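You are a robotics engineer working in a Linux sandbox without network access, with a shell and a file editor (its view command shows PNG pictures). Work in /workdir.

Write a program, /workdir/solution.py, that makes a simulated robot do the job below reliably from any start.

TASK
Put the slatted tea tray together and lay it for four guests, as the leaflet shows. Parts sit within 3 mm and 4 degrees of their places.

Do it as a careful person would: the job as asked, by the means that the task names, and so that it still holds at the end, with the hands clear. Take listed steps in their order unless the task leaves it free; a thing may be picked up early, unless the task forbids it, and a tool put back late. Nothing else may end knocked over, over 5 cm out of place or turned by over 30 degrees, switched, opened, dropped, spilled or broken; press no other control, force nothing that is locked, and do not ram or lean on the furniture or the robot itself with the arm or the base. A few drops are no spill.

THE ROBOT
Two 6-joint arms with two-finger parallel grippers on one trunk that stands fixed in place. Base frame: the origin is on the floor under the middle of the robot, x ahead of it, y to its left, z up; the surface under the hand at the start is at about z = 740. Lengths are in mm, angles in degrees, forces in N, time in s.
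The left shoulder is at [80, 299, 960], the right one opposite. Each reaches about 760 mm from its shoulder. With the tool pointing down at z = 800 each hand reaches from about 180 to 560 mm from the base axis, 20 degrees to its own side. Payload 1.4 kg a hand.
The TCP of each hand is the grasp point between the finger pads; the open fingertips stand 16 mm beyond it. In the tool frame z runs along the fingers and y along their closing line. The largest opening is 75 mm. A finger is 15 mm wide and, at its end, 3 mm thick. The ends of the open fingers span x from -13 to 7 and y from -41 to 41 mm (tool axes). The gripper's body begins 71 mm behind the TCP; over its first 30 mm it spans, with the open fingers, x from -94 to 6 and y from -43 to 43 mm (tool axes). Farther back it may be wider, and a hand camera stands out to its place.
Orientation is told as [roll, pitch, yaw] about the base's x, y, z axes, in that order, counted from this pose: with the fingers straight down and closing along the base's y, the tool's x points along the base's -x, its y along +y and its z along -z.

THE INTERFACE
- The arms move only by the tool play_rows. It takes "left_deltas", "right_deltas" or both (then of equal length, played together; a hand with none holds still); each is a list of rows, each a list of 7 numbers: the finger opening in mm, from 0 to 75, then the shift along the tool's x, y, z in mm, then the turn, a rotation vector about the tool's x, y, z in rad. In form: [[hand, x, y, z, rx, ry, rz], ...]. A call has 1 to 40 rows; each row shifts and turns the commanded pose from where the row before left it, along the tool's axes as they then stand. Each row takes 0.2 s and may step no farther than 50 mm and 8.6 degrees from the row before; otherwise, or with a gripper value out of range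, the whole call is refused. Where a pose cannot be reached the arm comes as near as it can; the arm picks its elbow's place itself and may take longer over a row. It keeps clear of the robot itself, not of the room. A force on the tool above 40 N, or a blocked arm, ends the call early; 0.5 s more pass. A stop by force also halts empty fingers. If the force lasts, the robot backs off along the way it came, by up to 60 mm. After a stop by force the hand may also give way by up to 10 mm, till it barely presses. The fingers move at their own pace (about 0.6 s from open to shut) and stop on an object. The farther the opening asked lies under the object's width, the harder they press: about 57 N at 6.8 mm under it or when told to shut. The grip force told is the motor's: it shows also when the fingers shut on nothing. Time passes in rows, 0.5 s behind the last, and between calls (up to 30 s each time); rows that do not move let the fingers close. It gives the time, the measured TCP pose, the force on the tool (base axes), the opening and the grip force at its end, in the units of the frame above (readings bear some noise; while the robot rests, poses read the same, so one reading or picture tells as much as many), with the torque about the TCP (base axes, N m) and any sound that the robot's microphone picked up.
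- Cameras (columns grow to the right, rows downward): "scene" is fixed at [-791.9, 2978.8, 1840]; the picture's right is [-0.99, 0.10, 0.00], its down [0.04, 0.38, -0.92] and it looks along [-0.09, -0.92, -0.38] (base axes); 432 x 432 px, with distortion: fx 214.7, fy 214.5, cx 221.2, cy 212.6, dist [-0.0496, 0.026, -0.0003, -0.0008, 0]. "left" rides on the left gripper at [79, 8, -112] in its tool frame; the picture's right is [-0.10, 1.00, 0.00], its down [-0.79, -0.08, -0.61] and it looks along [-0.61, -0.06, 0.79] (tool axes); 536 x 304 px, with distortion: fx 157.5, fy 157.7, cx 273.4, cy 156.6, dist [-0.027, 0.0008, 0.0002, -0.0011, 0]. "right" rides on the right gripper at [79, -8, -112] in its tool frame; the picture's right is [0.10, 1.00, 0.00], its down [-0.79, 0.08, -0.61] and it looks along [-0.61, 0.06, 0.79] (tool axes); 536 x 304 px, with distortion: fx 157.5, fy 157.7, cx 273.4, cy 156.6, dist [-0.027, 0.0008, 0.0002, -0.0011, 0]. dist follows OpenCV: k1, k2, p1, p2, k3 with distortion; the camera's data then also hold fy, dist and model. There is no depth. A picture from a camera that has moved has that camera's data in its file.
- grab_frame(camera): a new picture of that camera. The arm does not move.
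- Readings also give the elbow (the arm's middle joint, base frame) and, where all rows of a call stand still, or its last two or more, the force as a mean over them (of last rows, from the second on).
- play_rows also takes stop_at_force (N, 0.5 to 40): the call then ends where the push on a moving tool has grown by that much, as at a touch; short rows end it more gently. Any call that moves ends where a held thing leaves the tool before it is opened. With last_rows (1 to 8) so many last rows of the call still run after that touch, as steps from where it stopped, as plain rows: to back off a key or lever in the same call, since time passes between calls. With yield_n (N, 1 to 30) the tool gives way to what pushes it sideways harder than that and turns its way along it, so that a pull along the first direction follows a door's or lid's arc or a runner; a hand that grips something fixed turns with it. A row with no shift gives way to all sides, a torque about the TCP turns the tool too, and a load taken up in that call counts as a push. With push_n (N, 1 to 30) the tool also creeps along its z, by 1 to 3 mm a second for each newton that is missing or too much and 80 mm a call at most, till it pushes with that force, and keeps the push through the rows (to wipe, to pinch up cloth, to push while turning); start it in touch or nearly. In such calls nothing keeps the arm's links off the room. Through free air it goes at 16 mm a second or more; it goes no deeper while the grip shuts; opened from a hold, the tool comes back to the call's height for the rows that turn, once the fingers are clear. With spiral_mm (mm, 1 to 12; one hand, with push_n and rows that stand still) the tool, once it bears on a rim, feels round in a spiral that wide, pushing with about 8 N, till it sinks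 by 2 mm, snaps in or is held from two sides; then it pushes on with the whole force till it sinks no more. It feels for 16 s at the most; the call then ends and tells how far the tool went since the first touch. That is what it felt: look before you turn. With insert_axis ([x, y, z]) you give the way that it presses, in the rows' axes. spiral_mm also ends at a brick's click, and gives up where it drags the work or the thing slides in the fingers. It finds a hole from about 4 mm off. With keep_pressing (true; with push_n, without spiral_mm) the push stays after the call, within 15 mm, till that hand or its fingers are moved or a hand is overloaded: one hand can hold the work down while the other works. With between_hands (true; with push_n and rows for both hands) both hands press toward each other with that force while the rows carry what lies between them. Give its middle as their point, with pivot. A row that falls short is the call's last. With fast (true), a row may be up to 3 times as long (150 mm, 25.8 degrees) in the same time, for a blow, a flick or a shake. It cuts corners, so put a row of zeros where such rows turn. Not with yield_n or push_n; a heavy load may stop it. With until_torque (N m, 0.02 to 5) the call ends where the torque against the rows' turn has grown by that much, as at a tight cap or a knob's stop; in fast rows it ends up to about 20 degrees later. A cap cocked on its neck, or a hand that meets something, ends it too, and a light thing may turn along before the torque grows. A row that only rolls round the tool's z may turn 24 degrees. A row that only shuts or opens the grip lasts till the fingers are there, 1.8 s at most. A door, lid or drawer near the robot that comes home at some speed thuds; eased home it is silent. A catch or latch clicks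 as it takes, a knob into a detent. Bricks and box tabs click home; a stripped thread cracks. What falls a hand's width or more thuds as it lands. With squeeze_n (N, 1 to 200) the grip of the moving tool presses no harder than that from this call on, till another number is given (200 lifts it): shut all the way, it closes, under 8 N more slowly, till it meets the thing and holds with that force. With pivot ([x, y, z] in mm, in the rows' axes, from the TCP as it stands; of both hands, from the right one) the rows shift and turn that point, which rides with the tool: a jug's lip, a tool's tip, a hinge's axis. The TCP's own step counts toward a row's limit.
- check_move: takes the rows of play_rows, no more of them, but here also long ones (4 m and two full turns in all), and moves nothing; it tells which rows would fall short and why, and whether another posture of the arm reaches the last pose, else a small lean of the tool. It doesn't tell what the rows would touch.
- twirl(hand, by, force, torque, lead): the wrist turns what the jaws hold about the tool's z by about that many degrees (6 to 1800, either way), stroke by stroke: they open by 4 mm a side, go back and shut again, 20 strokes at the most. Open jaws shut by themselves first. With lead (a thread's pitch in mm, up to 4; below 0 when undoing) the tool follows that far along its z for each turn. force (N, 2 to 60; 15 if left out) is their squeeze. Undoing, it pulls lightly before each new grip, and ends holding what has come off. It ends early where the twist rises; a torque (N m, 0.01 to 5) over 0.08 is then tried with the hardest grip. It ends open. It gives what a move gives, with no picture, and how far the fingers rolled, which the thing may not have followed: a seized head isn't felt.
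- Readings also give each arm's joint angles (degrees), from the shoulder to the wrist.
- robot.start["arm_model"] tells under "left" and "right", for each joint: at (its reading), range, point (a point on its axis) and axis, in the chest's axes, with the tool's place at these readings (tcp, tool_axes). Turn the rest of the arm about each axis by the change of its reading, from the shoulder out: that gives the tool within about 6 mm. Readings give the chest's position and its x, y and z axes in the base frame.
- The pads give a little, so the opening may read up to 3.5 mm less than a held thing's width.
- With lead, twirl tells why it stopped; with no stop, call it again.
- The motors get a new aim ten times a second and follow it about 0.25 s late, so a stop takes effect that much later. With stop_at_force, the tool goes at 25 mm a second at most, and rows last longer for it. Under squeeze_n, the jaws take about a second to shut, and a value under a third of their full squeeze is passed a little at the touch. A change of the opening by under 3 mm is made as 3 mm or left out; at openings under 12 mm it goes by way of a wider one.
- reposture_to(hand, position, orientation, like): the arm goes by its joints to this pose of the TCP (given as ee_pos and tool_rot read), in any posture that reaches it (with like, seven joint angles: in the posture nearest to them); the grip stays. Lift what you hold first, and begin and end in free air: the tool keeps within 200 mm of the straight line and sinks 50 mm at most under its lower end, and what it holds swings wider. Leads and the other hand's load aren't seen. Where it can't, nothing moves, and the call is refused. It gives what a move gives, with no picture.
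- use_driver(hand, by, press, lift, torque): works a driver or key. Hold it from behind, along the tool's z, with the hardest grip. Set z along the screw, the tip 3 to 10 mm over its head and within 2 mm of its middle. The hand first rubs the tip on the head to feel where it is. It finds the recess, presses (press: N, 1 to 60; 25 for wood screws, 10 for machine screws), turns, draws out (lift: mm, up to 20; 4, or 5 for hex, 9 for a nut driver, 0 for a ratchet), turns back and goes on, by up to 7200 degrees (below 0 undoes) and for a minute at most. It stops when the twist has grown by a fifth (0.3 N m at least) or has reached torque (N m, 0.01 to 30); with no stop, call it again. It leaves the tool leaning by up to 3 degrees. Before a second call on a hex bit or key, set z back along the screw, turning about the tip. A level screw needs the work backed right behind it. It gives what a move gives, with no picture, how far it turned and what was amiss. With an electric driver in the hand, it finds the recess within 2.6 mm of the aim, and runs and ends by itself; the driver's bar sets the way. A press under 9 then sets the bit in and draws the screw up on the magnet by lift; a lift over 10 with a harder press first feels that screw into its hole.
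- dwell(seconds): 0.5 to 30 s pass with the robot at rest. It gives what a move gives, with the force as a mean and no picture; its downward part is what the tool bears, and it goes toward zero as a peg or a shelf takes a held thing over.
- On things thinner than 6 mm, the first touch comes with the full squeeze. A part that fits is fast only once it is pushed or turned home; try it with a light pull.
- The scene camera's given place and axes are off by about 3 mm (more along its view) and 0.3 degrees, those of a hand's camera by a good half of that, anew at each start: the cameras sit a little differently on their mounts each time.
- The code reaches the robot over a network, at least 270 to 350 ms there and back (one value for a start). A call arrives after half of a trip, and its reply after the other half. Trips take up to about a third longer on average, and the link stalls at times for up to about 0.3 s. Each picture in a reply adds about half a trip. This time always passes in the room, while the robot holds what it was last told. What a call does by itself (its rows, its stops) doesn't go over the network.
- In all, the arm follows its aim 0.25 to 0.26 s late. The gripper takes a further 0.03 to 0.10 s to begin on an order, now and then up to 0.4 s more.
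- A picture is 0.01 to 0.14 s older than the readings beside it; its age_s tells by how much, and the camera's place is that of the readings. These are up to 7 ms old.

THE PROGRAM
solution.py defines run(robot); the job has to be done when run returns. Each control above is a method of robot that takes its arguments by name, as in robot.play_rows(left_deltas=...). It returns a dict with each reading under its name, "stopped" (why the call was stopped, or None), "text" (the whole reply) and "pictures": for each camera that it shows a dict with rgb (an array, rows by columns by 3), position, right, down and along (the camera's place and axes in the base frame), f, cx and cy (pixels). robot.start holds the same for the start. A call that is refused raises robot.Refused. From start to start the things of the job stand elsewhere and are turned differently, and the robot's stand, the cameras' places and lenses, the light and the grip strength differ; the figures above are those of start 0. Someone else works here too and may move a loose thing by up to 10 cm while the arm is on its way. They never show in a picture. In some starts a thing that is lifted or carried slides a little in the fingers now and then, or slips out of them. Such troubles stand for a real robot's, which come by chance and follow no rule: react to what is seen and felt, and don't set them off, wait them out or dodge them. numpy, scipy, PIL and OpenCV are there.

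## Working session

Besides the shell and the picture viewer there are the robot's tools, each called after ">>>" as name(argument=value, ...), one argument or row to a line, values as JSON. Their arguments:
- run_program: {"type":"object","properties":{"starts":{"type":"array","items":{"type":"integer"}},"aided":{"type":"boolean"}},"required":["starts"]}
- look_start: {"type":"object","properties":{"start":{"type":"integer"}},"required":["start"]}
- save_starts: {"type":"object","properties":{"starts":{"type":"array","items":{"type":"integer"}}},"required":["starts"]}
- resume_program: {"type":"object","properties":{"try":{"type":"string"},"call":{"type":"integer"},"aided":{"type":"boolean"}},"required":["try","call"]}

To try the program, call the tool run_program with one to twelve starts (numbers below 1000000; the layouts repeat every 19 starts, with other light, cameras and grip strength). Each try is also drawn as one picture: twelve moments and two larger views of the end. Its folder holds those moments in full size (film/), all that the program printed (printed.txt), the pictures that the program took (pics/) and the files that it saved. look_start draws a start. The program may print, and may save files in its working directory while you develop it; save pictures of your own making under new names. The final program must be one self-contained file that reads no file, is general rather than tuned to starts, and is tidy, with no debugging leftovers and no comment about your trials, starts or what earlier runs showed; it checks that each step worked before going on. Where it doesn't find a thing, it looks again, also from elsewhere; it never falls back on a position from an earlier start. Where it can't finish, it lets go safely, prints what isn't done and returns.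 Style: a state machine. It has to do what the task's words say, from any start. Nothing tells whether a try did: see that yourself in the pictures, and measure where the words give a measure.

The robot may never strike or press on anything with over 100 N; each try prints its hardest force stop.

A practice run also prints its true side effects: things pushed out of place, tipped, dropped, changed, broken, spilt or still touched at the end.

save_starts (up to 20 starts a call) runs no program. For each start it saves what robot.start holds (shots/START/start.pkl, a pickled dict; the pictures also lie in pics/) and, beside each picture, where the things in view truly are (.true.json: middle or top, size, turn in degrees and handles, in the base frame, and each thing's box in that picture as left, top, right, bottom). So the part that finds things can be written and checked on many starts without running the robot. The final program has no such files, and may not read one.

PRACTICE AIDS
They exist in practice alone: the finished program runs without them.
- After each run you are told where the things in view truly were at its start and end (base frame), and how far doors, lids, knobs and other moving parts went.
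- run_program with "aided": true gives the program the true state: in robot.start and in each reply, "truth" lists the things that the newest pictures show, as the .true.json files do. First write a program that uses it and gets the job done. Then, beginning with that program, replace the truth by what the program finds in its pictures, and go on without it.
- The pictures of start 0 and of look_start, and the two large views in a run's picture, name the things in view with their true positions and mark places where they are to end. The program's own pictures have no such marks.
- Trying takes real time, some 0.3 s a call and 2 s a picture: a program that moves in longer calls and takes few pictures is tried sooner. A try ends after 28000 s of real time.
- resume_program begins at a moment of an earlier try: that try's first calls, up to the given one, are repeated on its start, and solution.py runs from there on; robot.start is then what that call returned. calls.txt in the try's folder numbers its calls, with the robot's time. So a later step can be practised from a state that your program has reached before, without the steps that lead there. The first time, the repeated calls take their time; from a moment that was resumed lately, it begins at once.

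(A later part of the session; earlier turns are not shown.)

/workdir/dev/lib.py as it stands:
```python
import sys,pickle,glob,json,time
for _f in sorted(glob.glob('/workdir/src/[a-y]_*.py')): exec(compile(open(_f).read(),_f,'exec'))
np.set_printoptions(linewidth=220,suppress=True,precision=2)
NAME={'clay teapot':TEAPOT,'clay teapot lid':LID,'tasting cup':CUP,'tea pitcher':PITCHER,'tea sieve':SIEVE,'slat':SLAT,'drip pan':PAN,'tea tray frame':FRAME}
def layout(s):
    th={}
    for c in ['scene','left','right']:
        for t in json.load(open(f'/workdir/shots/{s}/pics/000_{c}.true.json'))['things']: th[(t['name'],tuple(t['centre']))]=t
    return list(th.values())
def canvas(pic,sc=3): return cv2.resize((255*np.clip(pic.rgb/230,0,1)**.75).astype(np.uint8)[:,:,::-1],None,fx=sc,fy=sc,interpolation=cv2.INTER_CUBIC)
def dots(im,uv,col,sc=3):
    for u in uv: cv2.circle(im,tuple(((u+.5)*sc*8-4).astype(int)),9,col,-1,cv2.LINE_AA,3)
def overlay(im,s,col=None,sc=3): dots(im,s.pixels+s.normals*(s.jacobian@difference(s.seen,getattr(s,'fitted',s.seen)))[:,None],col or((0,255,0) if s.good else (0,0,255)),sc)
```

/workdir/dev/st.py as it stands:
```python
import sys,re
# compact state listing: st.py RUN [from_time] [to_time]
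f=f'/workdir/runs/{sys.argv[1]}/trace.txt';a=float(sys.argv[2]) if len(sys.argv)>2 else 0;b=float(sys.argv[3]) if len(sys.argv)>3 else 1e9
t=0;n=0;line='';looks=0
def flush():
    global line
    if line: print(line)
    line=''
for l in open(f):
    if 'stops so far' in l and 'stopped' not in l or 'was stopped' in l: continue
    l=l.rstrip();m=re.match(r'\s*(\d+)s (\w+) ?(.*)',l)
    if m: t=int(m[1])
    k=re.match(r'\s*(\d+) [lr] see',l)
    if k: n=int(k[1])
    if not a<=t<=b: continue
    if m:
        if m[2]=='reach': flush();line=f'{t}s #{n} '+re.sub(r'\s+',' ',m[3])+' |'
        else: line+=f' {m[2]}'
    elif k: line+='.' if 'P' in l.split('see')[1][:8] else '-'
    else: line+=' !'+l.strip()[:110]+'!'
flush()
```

```bash
cd /workdir; cat src/z_dev.py | head -120; cat dev/off.py; python3 dev/st.py 026_start10 1290 1420 | cut -c1-330 | head -40
```

```text
# ---- dev hooks
import pickle, time as _time, traceback, builtins
_trace=[]
def print(*a):
    if not _trace: _trace.append(open('trace.txt','w'))
    builtins.print(*a,file=_trace[0],flush=True)
    if str(a[0]).startswith(('SUMMARY','Traceback')): builtins.print(*a)
np.set_printoptions(linewidth=220, suppress=True, precision=1)
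_NAME={'clay teapot':TEAPOT,'clay teapot lid':LID,'tasting cup':CUP,'tea pitcher':PITCHER,'tea sieve':SIEVE,'slat':SLAT,'drip pan':PAN,'tea tray frame':FRAME}
class _Rec:
    def __init__(s,robot): s.r=robot;s.Refused=robot.Refused;s.start=robot.start;s.log=[];s.n=0;s.truth=robot.start.get('truth');s.t=0
    def __getattr__(s,name):
        def call(**k):
            try: o=getattr(s.r,name)(**k)
            except s.Refused as e: s.log.append((name,k,str(e)));print('   REFUSED',name,e);raise
            s.n+=1;s.t=o.get('time',s.t)
            if name=='grab_frame': s.truth=o.get('truth')
            s.log.append((name,k,{a:({c:{x:y for x,y in p.items() if x!='rgb'} for c,p in b.items()} if a=='pictures' else b) for a,b in o.items()}))
            extra=[l for l in o['text'].split('\n') if not l.startswith(('time','left_','right_','chest')) and 'joints allow' not in l and 'stops so far' not in l] if name!='grab_frame' else []
            if extra: print('   TEXT',s.n,extra)
            return o
        return call
def _truth_of(rec,part,ref=None):
    ts=[t for t in rec.truth or [] if _NAME.get(t['name']) is part.shape]
    if not ts or part.local is None: return None
    t=min(ts,key=lambda t:length(np.array(t['centre'][:2])-part.pose[:2,3]))
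    return t if length(np.array(t['centre'][:2])-part.pose[:2,3])<35 else None
def _rel(rec,job):
    p,st=job.part,job.stop
    if p is None or p.local is None: return ''
    s=''
    if st is not None and (st.base is None or st.base.local is not None) and length((off:=inverse(st.pose)@p.pose)[:2,3])<30:
        s=f" est {off[:3,3]} yaw {wrap(heading(off),p.shape.period or 1e-9):.1f} lean {lean(off):.1f}"
        t,b=_truth_of(rec,p),st.base and _truth_of(rec,st.base)
        if t and b:
            by=b['yaw']+(180 if st.base.shape is FRAME and abs(wrap(b['yaw']-heading(st.base.pose)))>90 else 0)
            o=inverse(flat(*b['centre'][:2],b['centre'][2]-st.base.shape.height/2,by)@st.place)@flat(*t['centre'][:2],t['centre'][2]-p.shape.height/2,t['yaw'])
            s+=f" TRUE {o[:3,3]} yaw {wrap(heading(o),p.shape.period or 1e-9):.1f} tilt {t.get('tilt')}"
    if job.hand and job.grip is not None and p.parent is not job.hand:
        if job._state in('reach','grasp'): s+=f" grasp {difference(job.hand.pose,job.grasp_pose())}"
    if p.parent is job.hand: s+=f" inhand {difference(job.grips.held[job.grip],inverse(p.local))}"
    if job._state in('reach','grasp','recover','search','check') and (t:=_truth_of(rec,p)): s+=f" M{p.middle} L{lean(p.pose):.0f} T{t['centre']} {t['yaw']} {t['tilt']}"
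    return s
def run(robot):
    rec=_Rec(robot);job=Job(rec);job._state='';job._tr=job._n=0;looks=[];look=job.world.look
    def logged(hand,shot=None,fallen=None):
        t0=_time.time();pic=look(hand,shot,fallen);W=job.world;p=job.part
        looks.append(dict(n=0 if shot else rec.n,side=hand.side,state=job._state,cam=hand.camera,mount=hand.mount,width=hand.width,truth=rec.truth,parts=[(q.shape.name,q.pose,q.in_view,q.lost) for q in W.known()]))
        sg=getattr(p,'sighting',None)
        print(f"   {looks[-1]['n']:4d} {hand.side[0]} see {sum(q.in_view for q in W.parts):2d}{'F' if W.frame.in_view else ' '}",'' if p is None else f"{'P%.2f'%sg.agreement if p.in_view else '--'}",[q.shape.name for q in W.known() if q.lost] or '',_rel(rec,job))
        return pic
    job.world.look=logged
    for name in 'survey choose search reach grasp carry put_aside set_aside set_down let_go check inspect finish recover give_up feel_in'.split():
        def wrapped(f=getattr(job,name),name=name):
            job._state=name;info='';job._n+=1;job._tr+=name=='recover'
            if name=='reach':
                G=job.grips.held[job.grip];info=f"{job.goal.name} {job.hand.side} fam {(GRIPS[job.part.shape]+[None]*5+PINCHES[job.part.shape]).index(job.grips)} at {job.part.pose[:3,3]} lean {lean(job.part.pose):.0f} tilt {180-lean(job.part.pose@G):.0f} to {job.stop and (job.stop.name,job.stop.pose[:2,3])}"
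            if name in('carry','check'): info=f'width {job.hand.width}'
            if name not in('choose','let_go'): print(f'{rec.t:6.0f}s {name} {info}')
            return f()
        wrapped.__name__=name;setattr(job,name,wrapped)
    if 'DEV' in globals(): DEV(job,rec)
    try: job.run()
    except Exception: print(traceback.format_exc())
    finally:
        pickle.dump(dict(log=rec.log,looks=looks,start={k:v for k,v in robot.start.items() if k!='pictures'},bare=job.world.bare,white=job.world.white),open('log.pkl','wb'))
        print('SUMMARY',f'troubles {job._tr} states {job._n}',[(g.name,g.tries) for g in job.goals if g.tries!=1],'undone',[g.name for g in job.goals if not g.done])
# offline state at a logged look
from runlib import *
from plan import Fake
_st=pickle.load(open('/workdir/shots/8/start.pkl','rb'))
def at_look(R,n,held=None):
    l=R.looks[n];H={k:Hand(Fake(_st),k) for k in('left','right')};W=World(list(H.values()));h=H[l['side']]
    h.read([c[2] for c in R.calls[:n] if l['side']+'_ee_pos' in c[2]][-1]);h.mount=l['mount'];h.errors[OFFSET]=difference(h.pose,l['cam']@inverse(l['mount']));h.width=l['width']
    W.covariance*=0.02
    for sh,T,v,lost in R.parts(n):
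        p=[p for p in W.of(sh) if p.local is None][0];p.local,p.in_view,p.misses,p.hits=T,v,int(lost),3;W.forget(p,np.arange(6),[.7,.7,.2,.2,.2,1])
    if held:
        p=min([p for p in W.of(held) if p.local is not None],key=lambda p:length(p.pose[:3,3]-h.pose[:3,3]));W.attach(p,h)
    pic=R.pic(n);h.picture=lambda shot=None:pic
    return W,h,pic
def show(W,h,pic,sc=2,label=''):
    im=canvas(pic,sc)
    for p in W.known():
        s=Sighting(p.shape,inverse(h.camera)@p.pose);s.trace(pic,[(a,inverse(b)) for a,b in W.scene(h,[p])]);dots(im,s.pixels,(0,255,0) if p.in_view else (0,0,255) if p.lost else (255,128,0),sc)
    im=np.ascontiguousarray(im[::-1,::-1]);cv2.putText(im,str(label),(5,20),0,.7,(0,255,255),2);return im
 check..
1305s #833 cup 4 left fam 0 at [526.7 547.5 739.5] lean 1 tilt 1 to ('cup 4', array([265. , 261.1])) |. grasp.... carry.. set_down... check.. inspect.. search.............-------
```

```bash
cd /workdir; ls; ls -d runs/* 2>/dev/null | tail -3; cat dev/runlib.py | head -60; cat dev/cut.py
```

```text
build.py
dev
list_truth.py
mont.py
pics
runs
shots
show.py
showlog.py
solution.py
src
start0
v
runs/026_start6
runs/026_start7
runs/026_start9
from lib import *
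from PIL import Image
class Run:
    def __init__(s,name):
        s.dir=f'/workdir/runs/{name}';s.L=pickle.load(open(s.dir+'/log.pkl','rb'));s.looks={l['n']:l for l in s.L['looks'] if l['n']}
        files=sorted([f for f in glob.glob(s.dir+'/pics/*.png') if '/000_' not in f],key=lambda f:int(f.split('/')[-1].split('_')[0]));s.calls=[c for c in s.L['log'] if isinstance(c[2],dict)]
        grabs=[i+1 for i,c in enumerate(s.calls) if c[0]=='grab_frame'];s.file=dict(zip(grabs,files))
        if len(files)!=len(grabs): print('COUNT',len(files),len(grabs))
    def pic(s,n):
        l=s.looks[n];side=l['side'];shot=dict(s.calls[n-1][2]['pictures'][side]);shot['rgb']=np.array(Image.open(s.file[n]).convert('RGB'))
        p=Picture(shot,WOOD);p.mask(Gripper(1 if side=='left' else -1),l['width'],l['mount']);return p
    def parts(s,n):
        by={x.name:x for x in SHAPES};return [(by[a],T,v,lost) for a,T,v,lost in s.looks[n]['parts']]
    def draw(s,n,sc=3,crop=None,mark=True):
        p=s.pic(n);im=canvas(p,sc);back=inverse(s.looks[n]['cam']);P=s.parts(n)
        for i,(sh,T,v,lost) in enumerate(P if mark else []):
            g=Sighting(sh,back@T);g.trace(p,[(a,inverse(back@b)) for j,(a,b,_,l) in enumerate(P) if j!=i and not l]);dots(im,g.pixels,(0,255,0) if v else (0,0,255) if lost else (255,128,0),sc)
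        if crop: im=im[crop[1]*sc:crop[3]*sc,crop[0]*sc:crop[2]*sc]
        return np.ascontiguousarray(im[::-1,::-1])
def sheet(ims,cols,name='v/a.png'):
    while len(ims)%cols: ims.append(np.zeros_like(ims[0]))
    cv2.imwrite('/workdir/'+name,np.vstack([np.hstack(ims[i:i+cols]) for i in range(0,len(ims),cols)]))
if __name__=='__main__':
    R=Run(sys.argv[1]);mode=sys.argv[2];ns=[int(a) for a in sys.argv[3:]]
    ims=[R.draw(n,*((6,(213,90,333,200)) if mode[0]=='c' else (3,(150,50,400,250)) if mode[0]=='m' else (2,None) if mode[0]=='s' else (3,None)),mark=not mode.endswith('-')) for n in ns]
    for im,n in zip(ims,ns): cv2.putText(im,str(n),(5,20),0,.7,(0,255,255),2)
    sheet(ims,min(len(ims),2) if mode[0] in 'cms' else 1)
from runlib import *
# cut.py RUN:x,y,z:n,n,... : crops round a point (nearest look at or after n)
def cut(R,n,P,w=140,h=105,sc=3,mark=True):
    n=min(k for k in R.looks if k>=n);p=R.pic(n);c=p.project(apply(inverse(R.looks[n]['cam']),np.array([P],float)))[0];x,y=np.clip(c-(w/2,h/2),0,p.size-(w,h)).astype(int)
    im=R.draw(n,sc,(x,y,x+w,y+h),mark);cv2.putText(im,str(n),(5,20),0,.7,(0,255,255),2);return im
if __name__=='__main__':
    ims=[]
    for a in sys.argv[1:]:
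        run,P,ns=a.split(':');R=Run(run);ims+=[cut(R,int(n),eval(P)) for n in ns.split(',')]
    sheet(ims,min(4,len(ims)))
```

```bash
cd /workdir; awk '/^ *1305s/{f=1} f' runs/026_start10/trace.txt | cut -c1-220 | head -50; echo; awk '/^ *1[23][0-9][0-9]s/{f=1} f' runs/026_start0/trace.txt | cut -c1-250 | awk '/inspect/{g=1} g' | head -70
```

```text
  1305s reach cup 4 left fam 0 at [526.7 547.5 739.5] lean 1 tilt 1 to ('cup 4', array([265. , 261.1]))
    835 l see  9F P1.00 ['pitcher']  grasp [-3.  -1.7 60.6  0.1 -0.1 -0. ] M[526.6 547.3 755.5] L1 T[539.0, 538.0, 756.0] -109.0 0
  1312s grasp 
    837 l see  7F P1.00 ['pitcher']  grasp [ 0.3 -0.2 15.3  0.2 -0.   0.3] M[526.5 547.2 755.5] L1 T[539.0, 538.0, 756.0] -109.0 0
    840 l see  7F P1.00 ['pitcher']  grasp [-0.2  2.  21.  -0.4 -0.1  0.4] M[526.5 547.2 755.5] L1 T[539.0, 538.0, 756.0] -109.0 0
    842 l see  6F P1.00 ['pitcher']  grasp [-0.1  2.   5.8 -0.3 -0.1  0.2] M[526.5 547.2 755.5] L1 T[539.0, 538.0, 756.0] -109.0 0
    845 l see  5F P0.98 ['pitcher']  grasp [ 0.4 -0.9 -1.6  0.2 -0.  -0.3] M[526.5 547.2 755.5] L1 T[539.0, 538.0, 756.0] -109.0 0
  1330s carry width 47.1
    848 l see  8F P0.98 ['pitcher']  inhand [-0.3 -0.1  3.6 -0.6  0.5 -0.1]
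    851 l see  9F P0.97 ['pitcher']  est [-1.6 -2.3 23.4] yaw -0.0 lean 1.3 TRUE [-1. -2. 23.] yaw -0.0 tilt 1 inhand [-0.2  0.   3.5 -0.6  1.2 -0.1]
  1342s set_down 
    853 l see  9F P1.00 ['pitcher']  est [ 0.2 -2.   6.2] yaw 0.0 lean 0.4 TRUE [ 1. -2.  6.] yaw -0.0 tilt 1 inhand [-0.3  0.   3.4 -0.5  1.2 -0.1]
    856 l see  9F P1.00 ['pitcher']  est [0.7 0.3 7.3] yaw 0.0 lean 0.1 TRUE [1. 1. 7.] yaw -0.0 tilt 1 inhand [-0.3  0.   3.4 -0.6  1.2 -0.1]
    858 l see  9F P1.00 ['pitcher']  est [-0.7 -1.   0.2] yaw 0.0 lean 0.2 TRUE [ 0. -1.  0.] yaw -0.0 tilt 0 inhand [-0.3  0.   3.5 -0.6  1.5 -0.1]
  1356s check width 56.1
    862 l see  9F P1.00 ['pitcher']  est [-0.5 -0.9  0. ] yaw 0.0 lean 0.0 TRUE [ 0. -1.  0.] yaw -0.0 tilt 0 M[264.  261.9 804.9] L0 T[272.0, 257.0, 804.0] 12.0 0
    864 l see  9F P1.00 ['pitcher']  est [-0.6 -0.8  0. ] yaw -0.0 lean 0.0 TRUE [ 0. -1.  0.] yaw -0.0 tilt 0 M[264.1 262.  804.9] L0 T[272.0, 257.0, 804.0] 12.0 0
  1359s inspect 
    866 l see 14F P0.97 ['pitcher']  est [-0.6 -0.8  0. ] yaw 0.0 lean 0.0 TRUE [ 0. -1.  0.] yaw -0.0 tilt 0
    868 l see 14F P1.00 ['pitcher']  est [-0.5 -0.9  0. ] yaw 0.0 lean 0.0 TRUE [ 0. -1.  0.] yaw -0.0 tilt 0
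  1369s search 
    870 l see  7F P1.00 ['pitcher']  est [-0.5 -0.8 -0. ] yaw 0.0 lean 0.0 TRUE [ 0. -1.  0.] yaw -0.0 tilt 0 M[264.  261.9 804.9] L0 T[272.0, 257.0, 804.0] 12.0 0
    872 l see 14F P1.00 ['pitcher']  est [-0.5 -0.8 -0. ] yaw 0.0 lean 0.0 TRUE [ 0. -1.  0.] yaw -0.0 tilt 0 M[264.1 261.9 804.9] L0 T[272.0, 257.0, 804.0] 12.0 0
    874 l see 14F P1.00 ['pitcher']  est [-0.5 -0.9 -0. ] yaw 0.0 lean 0.0 TRUE [ 0. -1.  0.] yaw -0.0 tilt 0 M[264.  261.9 804.9] L0 T[272.0, 257.0, 804.0] 12.0 0
    876 l see 14F P1.00 ['pitcher']  est [-0.5 -0.8 -0. ] yaw -0.0 lean 0.0 TRUE [ 0. -1.  0.] yaw -0.0 tilt 0 M[264.  261.8 804.9] L0 T[272.0, 257.0, 804.0] 12.0 0
    878 l see 14F P1.00 ['pitcher']  est [-0.5 -0.8 -0. ] yaw -0.0 lean 0.0 TRUE [ 0. -1.  0.] yaw -0.0 tilt 0 M[264.  261.8 804.8] L0 T[272.0, 257.0, 804.0] 12.0 0
    880 l see 11F P0.96 ['pitcher', 'sieve']  est [-0.4 -0.8 -0. ] yaw 0.0 lean 0.0 TRUE [ 0. -1.  0.] yaw -0.0 tilt 0 M[264.  261.7 804.9] L0 T[272.0, 257.0, 804.0] 12.0 0
    882 l see 13F P1.00 ['pitcher', 'sieve']  est [-0.4 -0.8 -0. ] yaw -0.0 lean 0.0 TRUE [ 0. -1.  0.] yaw -0.0 tilt 0 M[264.  261.7 804.9] L0 T[272.0, 257.0, 804.0] 12.0 0
    884 l see 13F P1.00 ['pitcher', 'sieve']  est [-0.4 -0.9 -0. ] yaw 0.0 lean 0.0 TRUE [ 0. -1.  0.] yaw -0.0 tilt 0 M[263.9 261.7 804.8] L0 T[272.0, 257.0, 804.0] 12.0 0
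    886 l see 12F P1.00 ['slat', 'pitcher', 'sieve']  est [-0.4 -0.9 -0. ] yaw 0.0 lean 0.0 TRUE [ 0. -1.  0.] yaw -0.0 tilt 0 M[263.9 261.7 804.8] L0 T[272.0, 257.0, 804.0] 12.0 0
    888 l see 12F P1.00 ['slat', 'pitcher', 'sieve']  est [-0.4 -0.9 -0.1] yaw 0.0 lean 0.0 TRUE [ 0. -1.  0.] yaw -0.0 tilt 0 M[263.9 261.7 804.8] L0 T[272.0, 257.0, 804.0] 12.0 0
    890 l see 11F P1.00 ['pitcher', 'sieve']  est [-0.4 -0.9 -0.1] yaw -0.0 lean 0.0 TRUE [ 0. -1.  0.] yaw -0.0 tilt 0 M[263.9 261.6 804.8] L0 T[272.0, 257.0, 804.0] 12.0 0
    892 l see 13F P1.00 ['pitcher', 'sieve']  est [-0.4 -0.9 -0.1] yaw 0.0 lean 0.0 TRUE [ 0. -1.  0.] yaw -0.0 tilt 0 M[263.9 261.6 804.8] L0 T[272.0, 257.0, 804.0] 12.0 0
    894 l see 13F P1.00 ['pitcher', 'sieve']  est [-0.4 -0.9 -0.1] yaw 0.0 lean 0.0 TRUE [ 0. -1.  0.] yaw -0.0 tilt 0 M[264.  261.6 804.8] L0 T[272.0, 257.0, 804.0] 12.0 0
    896 l see 11F -- ['pitcher', 'sieve']  est [-0.4 -0.9 -0.1] yaw -0.0 lean 0.0
    898 l see  6F -- ['pitcher', 'sieve']  est [-0.4 -0.9 -0.1] yaw 0.0 lean 0.0
    901 r see  5F -- ['pitcher', 'sieve']  est [-0.4 -0.9 -0.1] yaw -0.0 lean 0.0 TRUE [ 0. -1.  0.] yaw -0.0 tilt 0 M[264.  261.8 804.8] L0 T[272.0, 257.0, 804.0] 12.0 0
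    903 r see  3F -- ['pitcher', 'sieve']  est [-0.4 -0.9 -0.1] yaw -0.0 lean 0.0 TRUE [ 0. -1.  0.] yaw -0.0 tilt 0 M[263.9 261.8 804.8] L0 T[272.0, 257.0, 804.0] 12.0 0
    905 r see  0  -- ['pitcher', 'sieve']  est [-0.4 -0.9 -0.1] yaw -0.0 lean 0.0
    907 r see  0  -- ['pitcher', 'sieve']  est [-0.4 -0.9 -0.1] yaw -0.0 lean 0.0
    909 r see  0  -- ['pitcher', 'sieve']  est [-0.4 -0.9 -0.1] yaw -0.0 lean 0.0
  1441s search 
    911 r see  0  -- ['pitcher', 'sieve']  est [-0.4 -0.9 -0.1] yaw -0.0 lean 0.0
    913 r see  0  -- ['pitcher', 'sieve']  est [-0.4 -0.9 -0.1] yaw -0.0 lean 0.0
    915 r see  0  -- ['pitcher', 'sieve']  est [-0.4 -0.9 -0.1] yaw -0.0 lean 0.0
    917 r see  0  -- ['pitcher', 'sieve']  est [-0.4 -0.9 -0.1] yaw -0.0 lean 0.0
    919 r see  0  -- ['pitcher', 'sieve']  est [-0.4 -0.9 -0.1] yaw -0.0 lean 0.0
    921 r see  0  -- ['pitcher', 'sieve']  est [-0.4 -0.9 -0.1] yaw -0.0 lean 0.0
    923 r see  0  -- ['pitcher', 'sieve']  est [-0.4 -0.9 -0.1] yaw -0.0 lean 0.0
    925 r see  0  -- ['pitcher', 'sieve']  est [-0.4 -0.9 -0.1] yaw -0.0 lean 0.0

  1262s inspect 
    805 l see 15F P0.97   est [-0.2 -0.   0. ] yaw 0.0 lean 0.0 TRUE [1. 0. 0.] yaw -0.0 tilt 0
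    807 l see 15F P1.00   est [-0.1 -0.2 -0. ] yaw -0.0 lean 0.0 TRUE [1. 0. 0.] yaw -0.0 tilt 0
  1270s reach pitcher left fam 0 at [440.8 284.1 840.2] lean 0 tilt 0 to ('table', array([455., 135.]))
    809 l see 12F P0.89   grasp [-1.3 -0.9 57.   0.5 -0.2  0.3] M[440.8 284.1 853.2] L0 T[452.0, 284.0, 853.0] 152.0 0
  1276s grasp 
    811 l see 11F P0.84   grasp [ 0.4 -0.1 16.6  0.   0.  -0. ] M[440.7 284.1 853.2] L0 T[452.0, 284.0, 853.0] 152.0 0
    813 l see 11F P0.80   grasp [ 0.6 -0.   0.3  0.1 -0.  -0.3] M[440.7 284.1 853.2] L0 T[452.0, 284.0, 853.0] 152.0 0
  1286s carry width 56.9
    816 l see 12F P0.83   inhand [-0.6  0.1  2.3 -0.2 -0.8  0.3]
    818 l see  3F P0.91   est [ 3.2 -1.8 26.9] yaw -0.0 lean 0.5 inhand [-0.4 -0.   2.9  0.3 -1.1  0.3]
  1291s set_aside 
    820 l see  4F P0.94   est [-0.7  0.8  9.1] yaw 0.0 lean 0.8 inhand [-0.5 -0.1  3.2  0.4 -1.3  0.3]
    822 l see  4F P0.97   est [-1.   1.6 -0.6] yaw -0.0 lean 0.9 inhand [-0.6 -0.1  3.3  0.7 -1.6  0.3]
  1301s check width 67.1
    826 l see  5F P1.00   est [-1.1  1.2 -0. ] yaw -0.0 lean 0.0 M[453.9 136.2 753. ] L0 T[466.0, 136.0, 753.0] -128.0 0
    828 l see  5F P1.00   est [-1.3  1.3 -0. ] yaw -0.0 lean 0.0 M[453.7 136.3 753. ] L0 T[466.0, 136.0, 753.0] -128.0 0
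  1304s reach pitcher left fam 0 at [441.1 283.1 787.8] lean 0 tilt 0 to ('pitcher', array([443.8, 289.6]))
    830 l see 13F P0.88   est [-6.5  2.7 -0.7] yaw 0.1 lean 0.1 TRUE [-7.  3.  0.] yaw 0.0 tilt 0 grasp [  0.3   1.3 104.5  -0.8   0.   -0.1] M[441.2 283.2 820.8] L0 T[452.0, 283.0, 821.0] 90.0 0
  1310s grasp 
    832 l see 12F P0.85   est [-6.5  2.7 -0.7] yaw 0.1 lean 0.1 TRUE [-7.  3.  0.] yaw 0.0 tilt 0 grasp [ 0.5 -0.6 61.5  0.1 -0.1  0.3] M[441.2 283.2 820.8] L0 T[452.0, 283.0, 821.0] 90.0 0
    834 l see  8F P0.92   est [-6.6  2.7 -0.7] yaw 0.1 lean 0.1 TRUE [-7.  3.  0.] yaw 0.0 tilt 0 grasp [ 0.2  0.1 -0.1  0.3 -0.2  0.1] M[441.2 283.1 820.8] L0 T[452.0, 283.0, 821.0] 90.0 0
  1322s carry width 55.8
    837 l see  6F P0.87   est [-6.9  5.2 30.8] yaw -0.1 lean 0.8 TRUE [-7.  4. 32.] yaw 0.0 tilt 1 inhand [-0.3 -0.1  2.1  0.2 -0.4 -0.1]
    839 l see  6F P0.85   est [-2.3 -1.7 25.3] yaw -0.4 lean 0.2 TRUE [-2. -2. 26.] yaw 0.0 tilt 1 inhand [-0.3 -0.2  2.2  0.3 -0.4 -0.1]
  1324s set_down 
    841 l see  6F P0.85   est [-0.1  1.   6.1] yaw 0.0 lean 0.0 TRUE [0. 1. 7.] yaw 0.0 tilt 1 inhand [-0.3 -0.1  2.3  0.2 -0.5 -0.1]
    844 l see  6F P0.83   est [ 1.2 -0.5  8.5] yaw 0.0 lean 0.4 TRUE [ 1. -1.  9.] yaw 0.0 tilt 1 inhand [-0.3 -0.1  2.4  0.1 -0.3 -0.1]
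    847 l see  6F P0.83   est [-0.1  0.3  6.7] yaw -0.0 lean 0.2 TRUE [0. 0. 7.] yaw 0.0 tilt 0 inhand [-0.5 -0.1  2.4  0.2 -0.5 -0.2]
    849 l see  6F P0.81   est [ 0.   1.3 -0.3] yaw -0.2 lean 0.2 TRUE [1. 1. 0.] yaw 0.0 tilt 1 inhand [-0.5 -0.   2.3  0.1 -0.6 -0.4]
    851 l see  6F P0.85   est [ 0.6  1.6 11.7] yaw -0.3 lean 0.4 TRUE [ 1.  1. 12.] yaw 0.0 tilt 1 inhand [-0.5 -0.1  2.4  0.1 -0.6 -0.5]
    853 l see  6F P0.84   est [0.4 0.8 8. ] yaw -0.1 lean 0.1 TRUE [1. 1. 8.] yaw 1.0 tilt 1 inhand [-0.5 -0.1  2.4  0.2 -0.5 -0.7]
    856 l see  6F P0.83   est [-0.3 -1.4  8.1] yaw -0.1 lean 0.1 TRUE [ 0. -2.  8.] yaw 1.0 tilt 1 inhand [-0.5 -0.1  2.5  0.2 -0.5 -0.7]
    859 l see  6F P0.83   est [-0.2 -0.   7.9] yaw 0.1 lean 0.2 TRUE [0. 0. 8.] yaw 1.0 tilt 1 inhand [-0.4 -0.1  2.5  0.2 -0.4 -0.7]
    861 l see  6F P0.82   est [-0.5  1.3 -0.6] yaw 0.1 lean 0.3 TRUE [0. 1. 0.] yaw 1.0 tilt 0 inhand [-0.5 -0.1  2.3  0.2 -0.7 -0.7]
  1355s check width 64.7
    865 l see 13F P0.86   est [0.1 1.4 0. ] yaw 0.1 lean 0.0 TRUE [0. 1. 0.] yaw 1.0 tilt 0 M[442.5 289.8 821.5] L0 T[454.0, 290.0, 821.0] 91.0 0
    867 l see 14F P0.87   est [0.2 1.5 0. ] yaw -0.0 lean 0.0 TRUE [0. 1. 0.] yaw 1.0 tilt 0 M[442.5 289.9 821.5] L0 T[454.0, 290.0, 821.0] 91.0 0
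  1359s reach sieve left fam 0 at [453.8 136.2 740. ] lean 0 tilt 0 to ('sieve', array([442.6, 289.9]))
    869 l see  3F P1.00   grasp [ 0.6 -1.1 56.7 -0.   0.7  0.7] M[453.7 135.9 753. ] L0 T[466.0, 136.0, 753.0] -128.0 0
  1366s grasp 
    871 l see  2  P1.00   grasp [-2.6  0.2 17.6 -0.3 -0.3 -0.3] M[453.6 135.7 753. ] L0 T[466.0, 136.0, 753.0] -128.0 0
    874 l see  2  P1.00   grasp [ 1.7 -0.6 19.3  0.4  0.3 -0.3] M[453.7 135.7 753. ] L0 T[466.0, 136.0, 753.0] -128.0 0
    877 l see  2  P1.00   grasp [ 1.4  0.  18.2  0.3  0.2  0. ] M[453.7 135.7 753. ] L0 T[466.0, 136.0, 753.0] -128.0 0
    879 l see  2  P0.98   grasp [-0.6 -0.2 -1.2  0.  -0.3  0.1] M[453.7 135.7 753. ] L0 T[466.0, 136.0, 753.0] -128.0 0
  1383s carry width 56.9
    882 l see  2  P0.97   inhand [ 1.8 -0.3  3.6  1.1 -0.2 -0.1]
    884 l see 13F P0.88   est [ 0.3  1.  35.8] yaw -0.0 lean 0.9 TRUE [ 0.  0. 36.] yaw 0.0 tilt 2 inhand [ 2.  -0.3  3.8  1.8 -1.  -0.1]
  1389s set_down 
    886 l see 14F P0.97   est [ 1.6  0.5 17.3] yaw 0.0 lean 1.0 TRUE [ 1. -0. 18.] yaw 0.0 tilt 2 inhand [ 2.1 -0.3  3.9  2.4 -1.1 -0.1]
    889 l see 14F P0.94   est [ 0.4 -1.7 21.3] yaw -0.0 lean 0.5 TRUE [-0. -2. 22.] yaw 0.0 tilt 4 inhand [ 2.  -0.3  4.   2.7 -1.1 -0.1]
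    892 l see 13F P0.97 ['pitcher']  est [-1.  -0.3 18.6] yaw -0.0 lean 0.2 TRUE [-1. -1. 19.] yaw 0.0 tilt 3 inhand [ 2.  -0.2  4.1  3.  -1.2 -0.1]
    895 l see 13F P0.97 ['pitcher']  est [-0.4  1.3 17.9] yaw -0.0 lean 0.3 TRUE [-1.  0. 18.] yaw 0.0 tilt 4 inhand [ 1.9 -0.2  4.2  3.3 -1.3 -0.1]
    898 l see 13F P0.91 ['pitcher']  est [ 0.3  0.4 17.7] yaw -0.0 lean 0.3 TRUE [-0. -1. 18.] yaw 0.0 tilt 4 inhand [ 1.9 -0.2  4.3  3.5 -1.3 -0.1]
    900 l see 13F P0.94 ['pitcher']  est [1.1 1.3 0.8] yaw -0.0 lean 0.4 TRUE [ 1. -0.  1.] yaw 0.0 tilt 3 inhand [ 1.9 -0.2  4.2  3.4 -1.5 -0.1]
  1415s check width 67.1
    904 l see 14F P0.98 ['pitcher']  est [0.9 0.2 0. ] yaw 0.0 lean 0.0 TRUE [0. 0. 0.] yaw 0.0 tilt 0 M[442.6 290.8 853.5] L0 T[454.0, 290.0, 853.0] -18.0 0
    906 l see 14F P1.00 ['pitcher']  est [0.9 0.2 0. ] yaw 0.0 lean 0.0 TRUE [0. 0. 0.] yaw 0.0 tilt 0 M[442.7 290.8 853.5] L0 T[454.0, 290.0, 853.0] -18.0 0
  1419s search 
    908 l see 10F P1.00 ['pitcher']  est [0.7 0.3 0.1] yaw -0.0 lean 0.1 TRUE [0. 0. 0.] yaw 0.0 tilt 0 M[442.6 290.5 853.6] L0 T[454.0, 290.0, 853.0] -18.0 0
    910 l see 14F P1.00 ['pitcher']  est [0.5 0.3 0.1] yaw 0.0 lean 0.1 TRUE [0. 0. 0.] yaw 0.0 tilt 0 M[442.5 290.4 853.7] L0 T[454.0, 290.0, 853.0] -18.0 0
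    912 l see 14F P1.00 ['pitcher']  est [0.5 0.4 0.1] yaw -0.0 lean 0.1 TRUE [0. 0. 0.] yaw 0.0 tilt 0 M[442.5 290.4 853.7] L0 T[454.0, 290.0, 853.0] -18.0 0
    914 l see 14F P1.00 ['pitcher']  est [0.6 0.4 0.1] yaw 0.0 lean 0.1 TRUE [0. 0. 0.] yaw 0.0 tilt 0 M[442.4 290.4 853.7] L0 T[454.0, 290.0, 853.0] -18.0 0
    916 l see 14F P1.00 ['pitcher']  est [0.6 0.4 0.1] yaw -0.0 lean 0.1 TRUE [0. 0. 0.] yaw 0.0 tilt 0 M[442.4 290.5 853.7] L0 T[454.0, 290.0, 853.0] -18.0 0
    918 l see 11F -- ['slat', 'pitcher', 'sieve']  est [0.6 0.4 0.1] yaw 0.0 lean 0.1 M[419.5 290.5 805.1] L0 T[454.0, 290.0, 853.0] -18.0 0
    920 l see 13F -- ['pitcher', 'sieve']  est [0.6 0.4 0.1] yaw -0.0 lean 0.1 M[419.5 290.6 805.1] L0 T[454.0, 290.0, 853.0] -18.0 0
    922 l see 13F -- ['pitcher', 'sieve']  est [0.6 0.4 0.1] yaw -0.0 lean 0.1 M[419.5 290.6 805.1] L0 T[454.0, 290.0, 853.0] -18.0 0
    924 l see 13F -- ['pitcher', 'sieve']  est [0.6 0.4 0.1] yaw -0.0 lean 0.1 M[419.5 290.6 805.1] L0 T[454.0, 290.0, 853.0] -18.0 0
    926 l see 12F -- ['slat', 'pitcher', 'sieve']  est [0.6 0.4 0.1] yaw -0.0 lean 0.1 M[419.5 290.6 805.1] L0 T[454.0, 290.0, 853.0] -18.0 0
    928 l see 13F -- ['pitcher', 'sieve']  est [0.6 0.4 0.1] yaw -0.0 lean 0.1 TRUE [0. 0. 0.] yaw 0.0 tilt 0 M[436.5 292.5 805.1] L0 T[454.0, 290.0, 853.0] -18.0 0
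```

```bash
cd /workdir; grep -n "pitcher'\]" runs/026_start10/trace.txt | head -2 | cut -c1-200; n=$(grep -n "pitcher'\]" runs/026_start10/trace.txt | sed -n 1p | cut -d: -f1); awk '/^ *[0-9]+s/{s=$0} /pitcher.\]/{ if(s!=p){print s; print $0; p=s} }' runs/026_start10/trace.txt | cut -c1-200 | head -24; cat src/c_vision.py
```

```text
1:SUMMARY drops ['cup 2', 'lid', 'pitcher']
207:    366 l see  5F -- ['pitcher']  M[387.9  80.5 773. ] L0 T[391.0, 72.0, 773.0] 78.0 0
   562s search 
    366 l see  5F -- ['pitcher']  M[387.9  80.5 773. ] L0 T[391.0, 72.0, 773.0] 78.0 0
   779s set_down 
    502 l see 11F P0.91 ['pitcher']  est [ 1.3 -0.2 16.8] yaw -0.0 lean 1.2 TRUE [ 1.  0. 18.] yaw -0.0 tilt 2 inhand [ 0.7  0.  -0.2  0.4 -1.3  0.1]
  1287s set_down 
    822 l see 12F P0.95 ['pitcher']  est [ 1.5 -0.9  5.3] yaw -0.0 lean 0.3 TRUE [ 1. -1.  4.] yaw 0.0 tilt 1 inhand [ 2.4 -0.1  1.1  0.2 -0.2 -0.1]
  1302s check width 56.4
    831 l see 12F P1.00 ['pitcher']  est [-0.5 -1.   0. ] yaw -0.0 lean 0.0 TRUE [-1. -1.  0.] yaw -0.0 tilt 0 M[263.  323.6 804.9] L0 T[272.0, 320.0, 804.0] 167.0 0
  1305s reach cup 4 left fam 0 at [526.7 547.5 739.5] lean 1 tilt 1 to ('cup 4', array([265. , 261.1]))
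    835 l see  9F P1.00 ['pitcher']  grasp [-3.  -1.7 60.6  0.1 -0.1 -0. ] M[526.6 547.3 755.5] L1 T[539.0, 538.0, 756.0] -109.0 0
  1312s grasp 
    837 l see  7F P1.00 ['pitcher']  grasp [ 0.3 -0.2 15.3  0.2 -0.   0.3] M[526.5 547.2 755.5] L1 T[539.0, 538.0, 756.0] -109.0 0
  1330s carry width 47.1
    848 l see  8F P0.98 ['pitcher']  inhand [-0.3 -0.1  3.6 -0.6  0.5 -0.1]
  1342s set_down 
    853 l see  9F P1.00 ['pitcher']  est [ 0.2 -2.   6.2] yaw 0.0 lean 0.4 TRUE [ 1. -2.  6.] yaw -0.0 tilt 1 inhand [-0.3  0.   3.4 -0.5  1.2 -0.1]
  1356s check width 56.1
    862 l see  9F P1.00 ['pitcher']  est [-0.5 -0.9  0. ] yaw 0.0 lean 0.0 TRUE [ 0. -1.  0.] yaw -0.0 tilt 0 M[264.  261.9 804.9] L0 T[272.0, 257.0, 804.0] 12.0 0
  1359s inspect 
    866 l see 14F P0.97 ['pitcher']  est [-0.6 -0.8  0. ] yaw 0.0 lean 0.0 TRUE [ 0. -1.  0.] yaw -0.0 tilt 0
  1369s search 
    870 l see  7F P1.00 ['pitcher']  est [-0.5 -0.8 -0. ] yaw 0.0 lean 0.0 TRUE [ 0. -1.  0.] yaw -0.0 tilt 0 M[264.  261.9 804.9] L0 T[272.0, 257.0, 804.0] 12.0 0
  1441s search 
    945 r see  9F P0.90 ['pitcher']  est [-0.4 -0.9 -0.1] yaw -0.0 lean 0.0 TRUE [ 0. -1.  0.] yaw -0.0 tilt 0 M[263.9 261.8 804.8] L0 T[272.0, 257.0, 804.0] 12.0 0

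# ------------------------------------------------------------------------------------------------------------ vision

WOOD = np.array([128.0, 112.0, 92.0], np.float32)


def chroma(rgb):
    """Redness (against green) and coolness (blue against red) of each pixel."""
    r, g, b = np.moveaxis(np.log(rgb), -1, 0)
    return r - g + 0.85 * (b - g), b - r


class Picture:
    """A hand camera's picture, with its colours balanced on the table's wood and the gripper masked out."""

    def __init__(self, shot, wood):
        self.focal, self.middle = np.array([shot["f"], shot["fy"]]), np.array([shot["cx"], shot["cy"]])
        self.distortion = np.array(shot["dist"], float)
        self.up = np.array([shot[axis][2] for axis in ("right", "down", "along")])
        rgb = shot["rgb"].astype(np.float32)
        self.size = np.array(rgb.shape[1::-1])
        soft = cv2.GaussianBlur(rgb, (0, 0), 1.0) + 2
        redness, coolness = chroma(soft)
        brown = (np.abs(redness + 0.025) < 0.07) & (np.abs(coolness + 0.4) < 0.27)
        self.wood = np.median(soft[brown], 0) if brown.sum() > 1500 else wood
        self.rgb = cv2.GaussianBlur(rgb, (0, 0), 0.6) * (WOOD / self.wood)
        redness, coolness = chroma(soft / self.wood)
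        self.light = soft[..., 1] / self.wood[1]
        self.colours = {"red": (redness > 0.09) & (coolness < 0.45),
                        "yellow": (redness < -0.07) & (coolness < 0.2) & (self.light > 0.9),
                        "green": (redness < -0.15) & (coolness > 0.22),
                        "grey": (np.abs(redness) < 0.09) & (coolness > 0.25),
                        "wood": (np.abs(redness) < 0.06) & (np.abs(coolness) < 0.2) & (self.light > 0.45)}
        self.pale = self.colours["grey"] & (self.light > 1.2)
        self.blind, self.opening, self.mount = np.zeros(rgb.shape[:2], np.uint8), 0.0, np.eye(4)

    def project(self, Q):
        xy = Q[..., :2] / np.maximum(Q[..., 2:], 1.0)
        k1, k2, p1, p2, k3 = self.distortion
        x, y = xy[..., 0], xy[..., 1]
        r2 = np.minimum(x * x + y * y, 8)
        bend = np.stack([2 * p1 * x * y + p2 * (r2 + 2 * x * x), p1 * (r2 + 2 * y * y) + 2 * p2 * x * y], -1)
        return (xy * (1 + r2 * (k1 + r2 * (k2 + r2 * k3)))[..., None] + bend) * self.focal + self.middle

    def rays(self, pixels):
        rays = np.c_[(pixels - self.middle) / self.focal, np.ones(len(pixels))] * 100
        for _ in range(6):
            rays[:, :2] += (pixels - self.project(rays)) / self.focal * 100
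        return unit(rays)

    def paint(self, image, Q, value):
        """Fill the convex hull of points, given in the camera's axes."""
        Q = Q[Q[:, 2] > 10]
        if len(Q) > 2:
            corners = np.clip(self.project(Q), -3000, 3000).round().astype(np.int32)
            cv2.fillConvexPoly(image, cv2.convexHull(corners), value)

    def mask(self, gripper, opening, mount):
        self.opening, self.mount = opening, mount
        for solid in gripper.solids(opening)[:4]:
            for a, b in zip(solid, solid[1:]):
                self.paint(self.blind, apply(inverse(mount), np.vstack([a, b])), 1)
        self.blind = cv2.dilate(self.blind, np.ones((7, 7), np.uint8))

    def lookup(self, image, pixels):
        at = np.clip(pixels.round(), 0, self.size - 1).astype(int)
        return image[at[..., 1], at[..., 0]]

    def shows(self, Q):
        pixels = self.project(Q)
        inside = (Q[:, 2] > 20) & (pixels > 3).all(1) & (pixels < self.size - 4).all(1)
        x, y, z = apply(self.mount, Q).T
        between_fingers = (np.abs(y) < self.opening / 2 - 1) & (self.opening > 25) & (x > -35) & (z > -45) & (z < 5)
        in_front = (x > 8) & (z < 10) | between_fingers
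        return inside & (in_front | (self.lookup(self.blind, pixels) == 0))

    def steps(self, pixels, normals, contrast, reach):
        """The three likeliest colour steps along each normal: their offsets and their heights."""
        offsets = np.arange(-reach - 1, reach + 1.01, 0.5)
        across = pixels[:, None] + offsets[:, None] * normals[:, None]
        along = normals[:, None, ::-1] * (1, -1)
        colours = sum(cv2.remap(self.rgb, (across + k * along).astype(np.float32), None, cv2.INTER_CUBIC,
                                borderMode=cv2.BORDER_REPLICATE) for k in (-1, 0, 1)) / 3
        profile = (colours * contrast[:, None]).sum(2)
        fall = profile[:, :-2] - profile[:, 2:]
        before, here, after = fall[:, :-2], fall[:, 1:-1], fall[:, 2:]
        height = np.where((here >= before) & (here > after) & (here > 2.5), here, 0)
        place = offsets[2:-2] + 0.25 * (before - after) / np.minimum(before - 2 * here + after, -1e-6)
        best = np.argsort(-np.sqrt(height) / (1 + (offsets[2:-2] / reach) ** 2), axis=1)[:, :3]
        return np.take_along_axis(place * (height > 0), best, 1), np.take_along_axis(height, best, 1)


class Sighting:
    """A shape at a pose in the camera's axes, and how well the picture bears it out."""

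    def __init__(self, shape, seen):
        self.shape, self.seen, self.fitted = shape, seen, seen
        self.eye = inverse(seen)[:3, 3]

    def trace(self, picture, others):
        """Keep the edges in view, and find how they move in the picture when the shape moves."""
        E = self.shape.outline(self.eye, picture.up @ self.seen[:3, :3])
        Q = apply(self.seen, E[:, POINT])
        keep = picture.shows(Q)
        if not isinstance(self.shape, Gripper):
            keep &= ~hidden(self.shape, E[:, POINT], self.eye, -0.7)
        for shape, back in others:
            if keep.any():
                keep[keep] = ~hidden(shape, apply(back, Q[keep]), back[:3, 3], 1.5)
            if isinstance(self.shape, shape.covers):
                keep &= shape.distance(apply(back, Q)) > 3.5
            if self.shape is LID and shape is TEAPOT:
                backed = shape.backs(E, back[:3, 3], back @ self.seen) & (E[:, CONTRAST] == CLAY).all(1)
                E[backed, POINT] -= 0.7 * E[backed, OUTWARD]
                E[backed, CONTRAST] = PALE
        self.share = keep.mean()
        self.edges = E = E[keep]
        Q = apply(self.seen, E[:, POINT])
        self.pixels = picture.project(Q)
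        slope = np.stack([picture.project(Q + 0.01 * axis) - self.pixels for axis in self.seen[:3, :3].T], -1) * 100
        along, outward = (slope @ E[:, TANGENT, None])[..., 0], (slope @ E[:, OUTWARD, None])[..., 0]
        self.normals = unit(along[:, ::-1] * (1, -1))
        self.normals *= np.where((self.normals * outward).sum(1) < 0, -1, 1)[:, None]
        self.border = (E[:, CONTRAST] == self.shape.contrast).all(1)
        against_wall = (unit(Q) @ picture.up > -0.3) & picture.lookup(picture.pale, self.pixels + 5 * self.normals)
        E[self.border & against_wall, CONTRAST] = DARK
        self.flow = np.concatenate([slope, np.radians(np.cross(E[:, None, POINT], slope))], -1)
        self.jacobian = (self.normals[:, None] @ self.flow)[:, 0]
        self.weight = np.minimum(1, 1.3 * length(along))

    def judge(self, picture, offset, weight, found):
        """Sum the edges up into what they say about the pose, and into the share that agrees in the worst direction."""
        J = self.jacobian
        self.information, self.pull = J.T @ (J * weight[:, None]), J.T @ (weight * offset)
        self.amount = self.weight.sum()
        planar = J[:, [0, 1, 5]] * (1, 1, 60 / max(self.shape.half)) if hasattr(self.shape, "half") else J[:, :3]
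        whole, agreeing = (planar.T @ (planar * w[:, None]) + 0.3 * np.eye(3) for w in (self.weight, self.weight * found))
        self.support = np.linalg.eigvals(np.linalg.solve(whole, agreeing)).real.min()
        self.agreement = (self.weight * found).sum() / (self.amount + 1e-6)
        colour = picture.colours[COLOUR[self.shape.contrast]]
        inside, outside = (picture.lookup(colour, (self.pixels + d * self.normals)[self.border]) for d in (-2.5, 3))
        self.inside, self.outside = (a.sum() / (len(a) + 1e-6) for a in (inside, outside))
        self.hollow = (self.shape is LID and LID.opens_to(self.eye)
                       and np.median(picture.lookup(picture.light, picture.project(apply(self.seen, LID.dome)))) < 0.33)

    def overlaps(self, other):
        """Whether both take the same patch of the picture for their own."""
        ours, theirs = (cv2.convexHull(s.pixels.astype(np.float32)) for s in (self, other))
        areas = sorted(map(cv2.contourArea, (ours, theirs)))
        return cv2.intersectConvexConvex(ours, theirs)[0] > 0.45 * areas[1]

    @property
    def good(self):
        return self.amount > 6 and self.support > 0.33 and self.agreement > 0.5 and not self.hollow


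def pieces(mask):
    """The patches in a mask, both whole and cut apart at their necks."""
    found = []
    for size, least in ((1, 25), (7, 8), (13, 3), (21, 3)):
        disc = cv2.getStructuringElement(cv2.MORPH_ELLIPSE, (size, size))
        _, labels, stats, middles = cv2.connectedComponentsWithStats(cv2.erode(mask, disc))
        for label in np.flatnonzero(stats[1:, cv2.CC_STAT_AREA] > least) + 1:
            if all(length(middles[label] - middle) > 6 for middle in found):
                found.append(middles[label])
                yield cv2.dilate((labels == label).astype(np.uint8), disc)


def rough_alignment(picture, sightings, covariance):
    """The likely motion that best lays the outlines round patches of their own colour."""
    root = np.linalg.cholesky(covariance + 1e-6 * np.eye(len(covariance)))
    rng, probes = np.random.default_rng(0), []
    stride = 1 + sum(len(s.pixels) for s in sightings) // 250
    for i, s in enumerate(sightings):
        image = cv2.blur(picture.colours[COLOUR[s.shape.contrast]].astype(np.float32), (5, 5))
        probes.append((image, s.pixels[::stride], s.normals[::stride], s.flow[::stride] @ root[6 * i:6 * i + 6]))
    flow = np.vstack([p[3].reshape(-1, len(root)) for p in probes])
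    axes = np.linalg.svd(flow, full_matrices=False)[2][:6].T
    best = np.zeros((1, axes.shape[1]))
    for count, spread in ((1500, 1.0), (600, 0.3), (400, 0.12)):
        tries = np.vstack([best, best[rng.integers(len(best), size=count)] + spread * rng.normal(size=(count, best.shape[1]))])
        score = -0.6 * (tries ** 2).sum(1)
        for image, pixels, normals, flow in probes:
            moved = pixels + np.moveaxis(flow @ axes @ tries.T, -1, 0)
            score += (picture.lookup(image, moved - 2.5 * normals) - picture.lookup(image, moved + 2.5 * normals)).sum(1)
        best = tries[np.argsort(-score)[:12]]
    return root @ axes @ best[0]


def align(picture, guesses, covariance, others=()):
    """Fit outlines to a picture. Guesses and others are (shape, pose in the camera's axes); others only hide things."""
    n = len(guesses)
    x = np.zeros(6 * n)

    def traced():
        sightings = [Sighting(shape, seen @ nudge(x[6 * i:6 * i + 6])) for i, (shape, seen) in enumerate(guesses)]
        backs = [(s.shape, inverse(s.seen)) for s in sightings] + [(shape, inverse(seen)) for shape, seen in others]
        for i, s in enumerate(sightings):
            s.trace(picture, backs[:i] + backs[i + 1:])
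        return sightings, np.concatenate([np.full(len(s.pixels), i) for i, s in enumerate(sightings)])

    sightings, owner = traced()
    if len(owner) < 6:
        for s in sightings:
            s.judge(picture, *np.zeros((3, len(s.pixels))))
        return sightings
    blocks = covariance.reshape(n, 6, n, 6)[np.arange(n), :, np.arange(n)]
    doubt = np.concatenate([np.sqrt(((s.jacobian @ b) * s.jacobian).sum(1)) for s, b in zip(sightings, blocks)])
    if np.median(doubt) > 3:
        x = rough_alignment(picture, sightings, covariance)
        sightings, owner = traced()
    for stage, width in enumerate((np.clip(np.percentile(doubt, 90), 1.5, 3.5), 1.2)):
        if stage:
            sightings, owner = traced()
        if not len(owner):
            break
        J, pixels, normals, density = (np.concatenate([getattr(s, a) for s in sightings])
                                       for a in ("jacobian", "pixels", "normals", "weight"))
        contrast = np.vstack([s.edges[:, CONTRAST] for s in sightings])
        places, heights = picture.steps(pixels, normals, contrast, round(2.5 * width))
        trust = (heights / (heights + 5)) ** 2 * np.sqrt(heights / (heights.max(1, keepdims=True) + 1e-6))
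        full = np.zeros((len(J), n, 6))
        full[np.arange(len(J)), owner] = J
        full, start = full.reshape(len(J), -1), x.copy()
        for blur in np.geomspace(width, 0.7, 9):
            miss = places - (full @ (x - start))[:, None]
            likely = trust / (1 + (miss / blur) ** 2 / 3) ** 3
            offset = (likely * places).sum(1) / (likely.sum(1) + 1e-9)
            weight = density * likely.sum(1) / (likely.sum(1) + 0.15) / blur ** 2
            information = full.T @ (full * weight[:, None])
            x = covariance @ np.linalg.solve(np.eye(6 * n) + information @ covariance,
                                             full.T @ (weight * offset) + information @ start)
    for i, s in enumerate(sightings):
        if not len(owner):
            s.judge(picture, *np.zeros((3, 0)))
            continue
        own = owner == i
        found = ((np.abs(miss[own]) < 0.8 + 0.4 * length(J[own, :3])[:, None]) & (heights[own] > 3)).any(1)
        s.judge(picture, offset[own], weight[own], found)
        s.fitted = s.seen @ nudge((x - start)[6 * i:6 * i + 6])
    return sightings
```

```bash
cd /workdir/dev; python3 cut.py 026_start0:441,285,830:867,889,892,906,914,930 026_start10:380,255,830:502,818,822,831,866,868 && echo ok
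```

```text
ok
```

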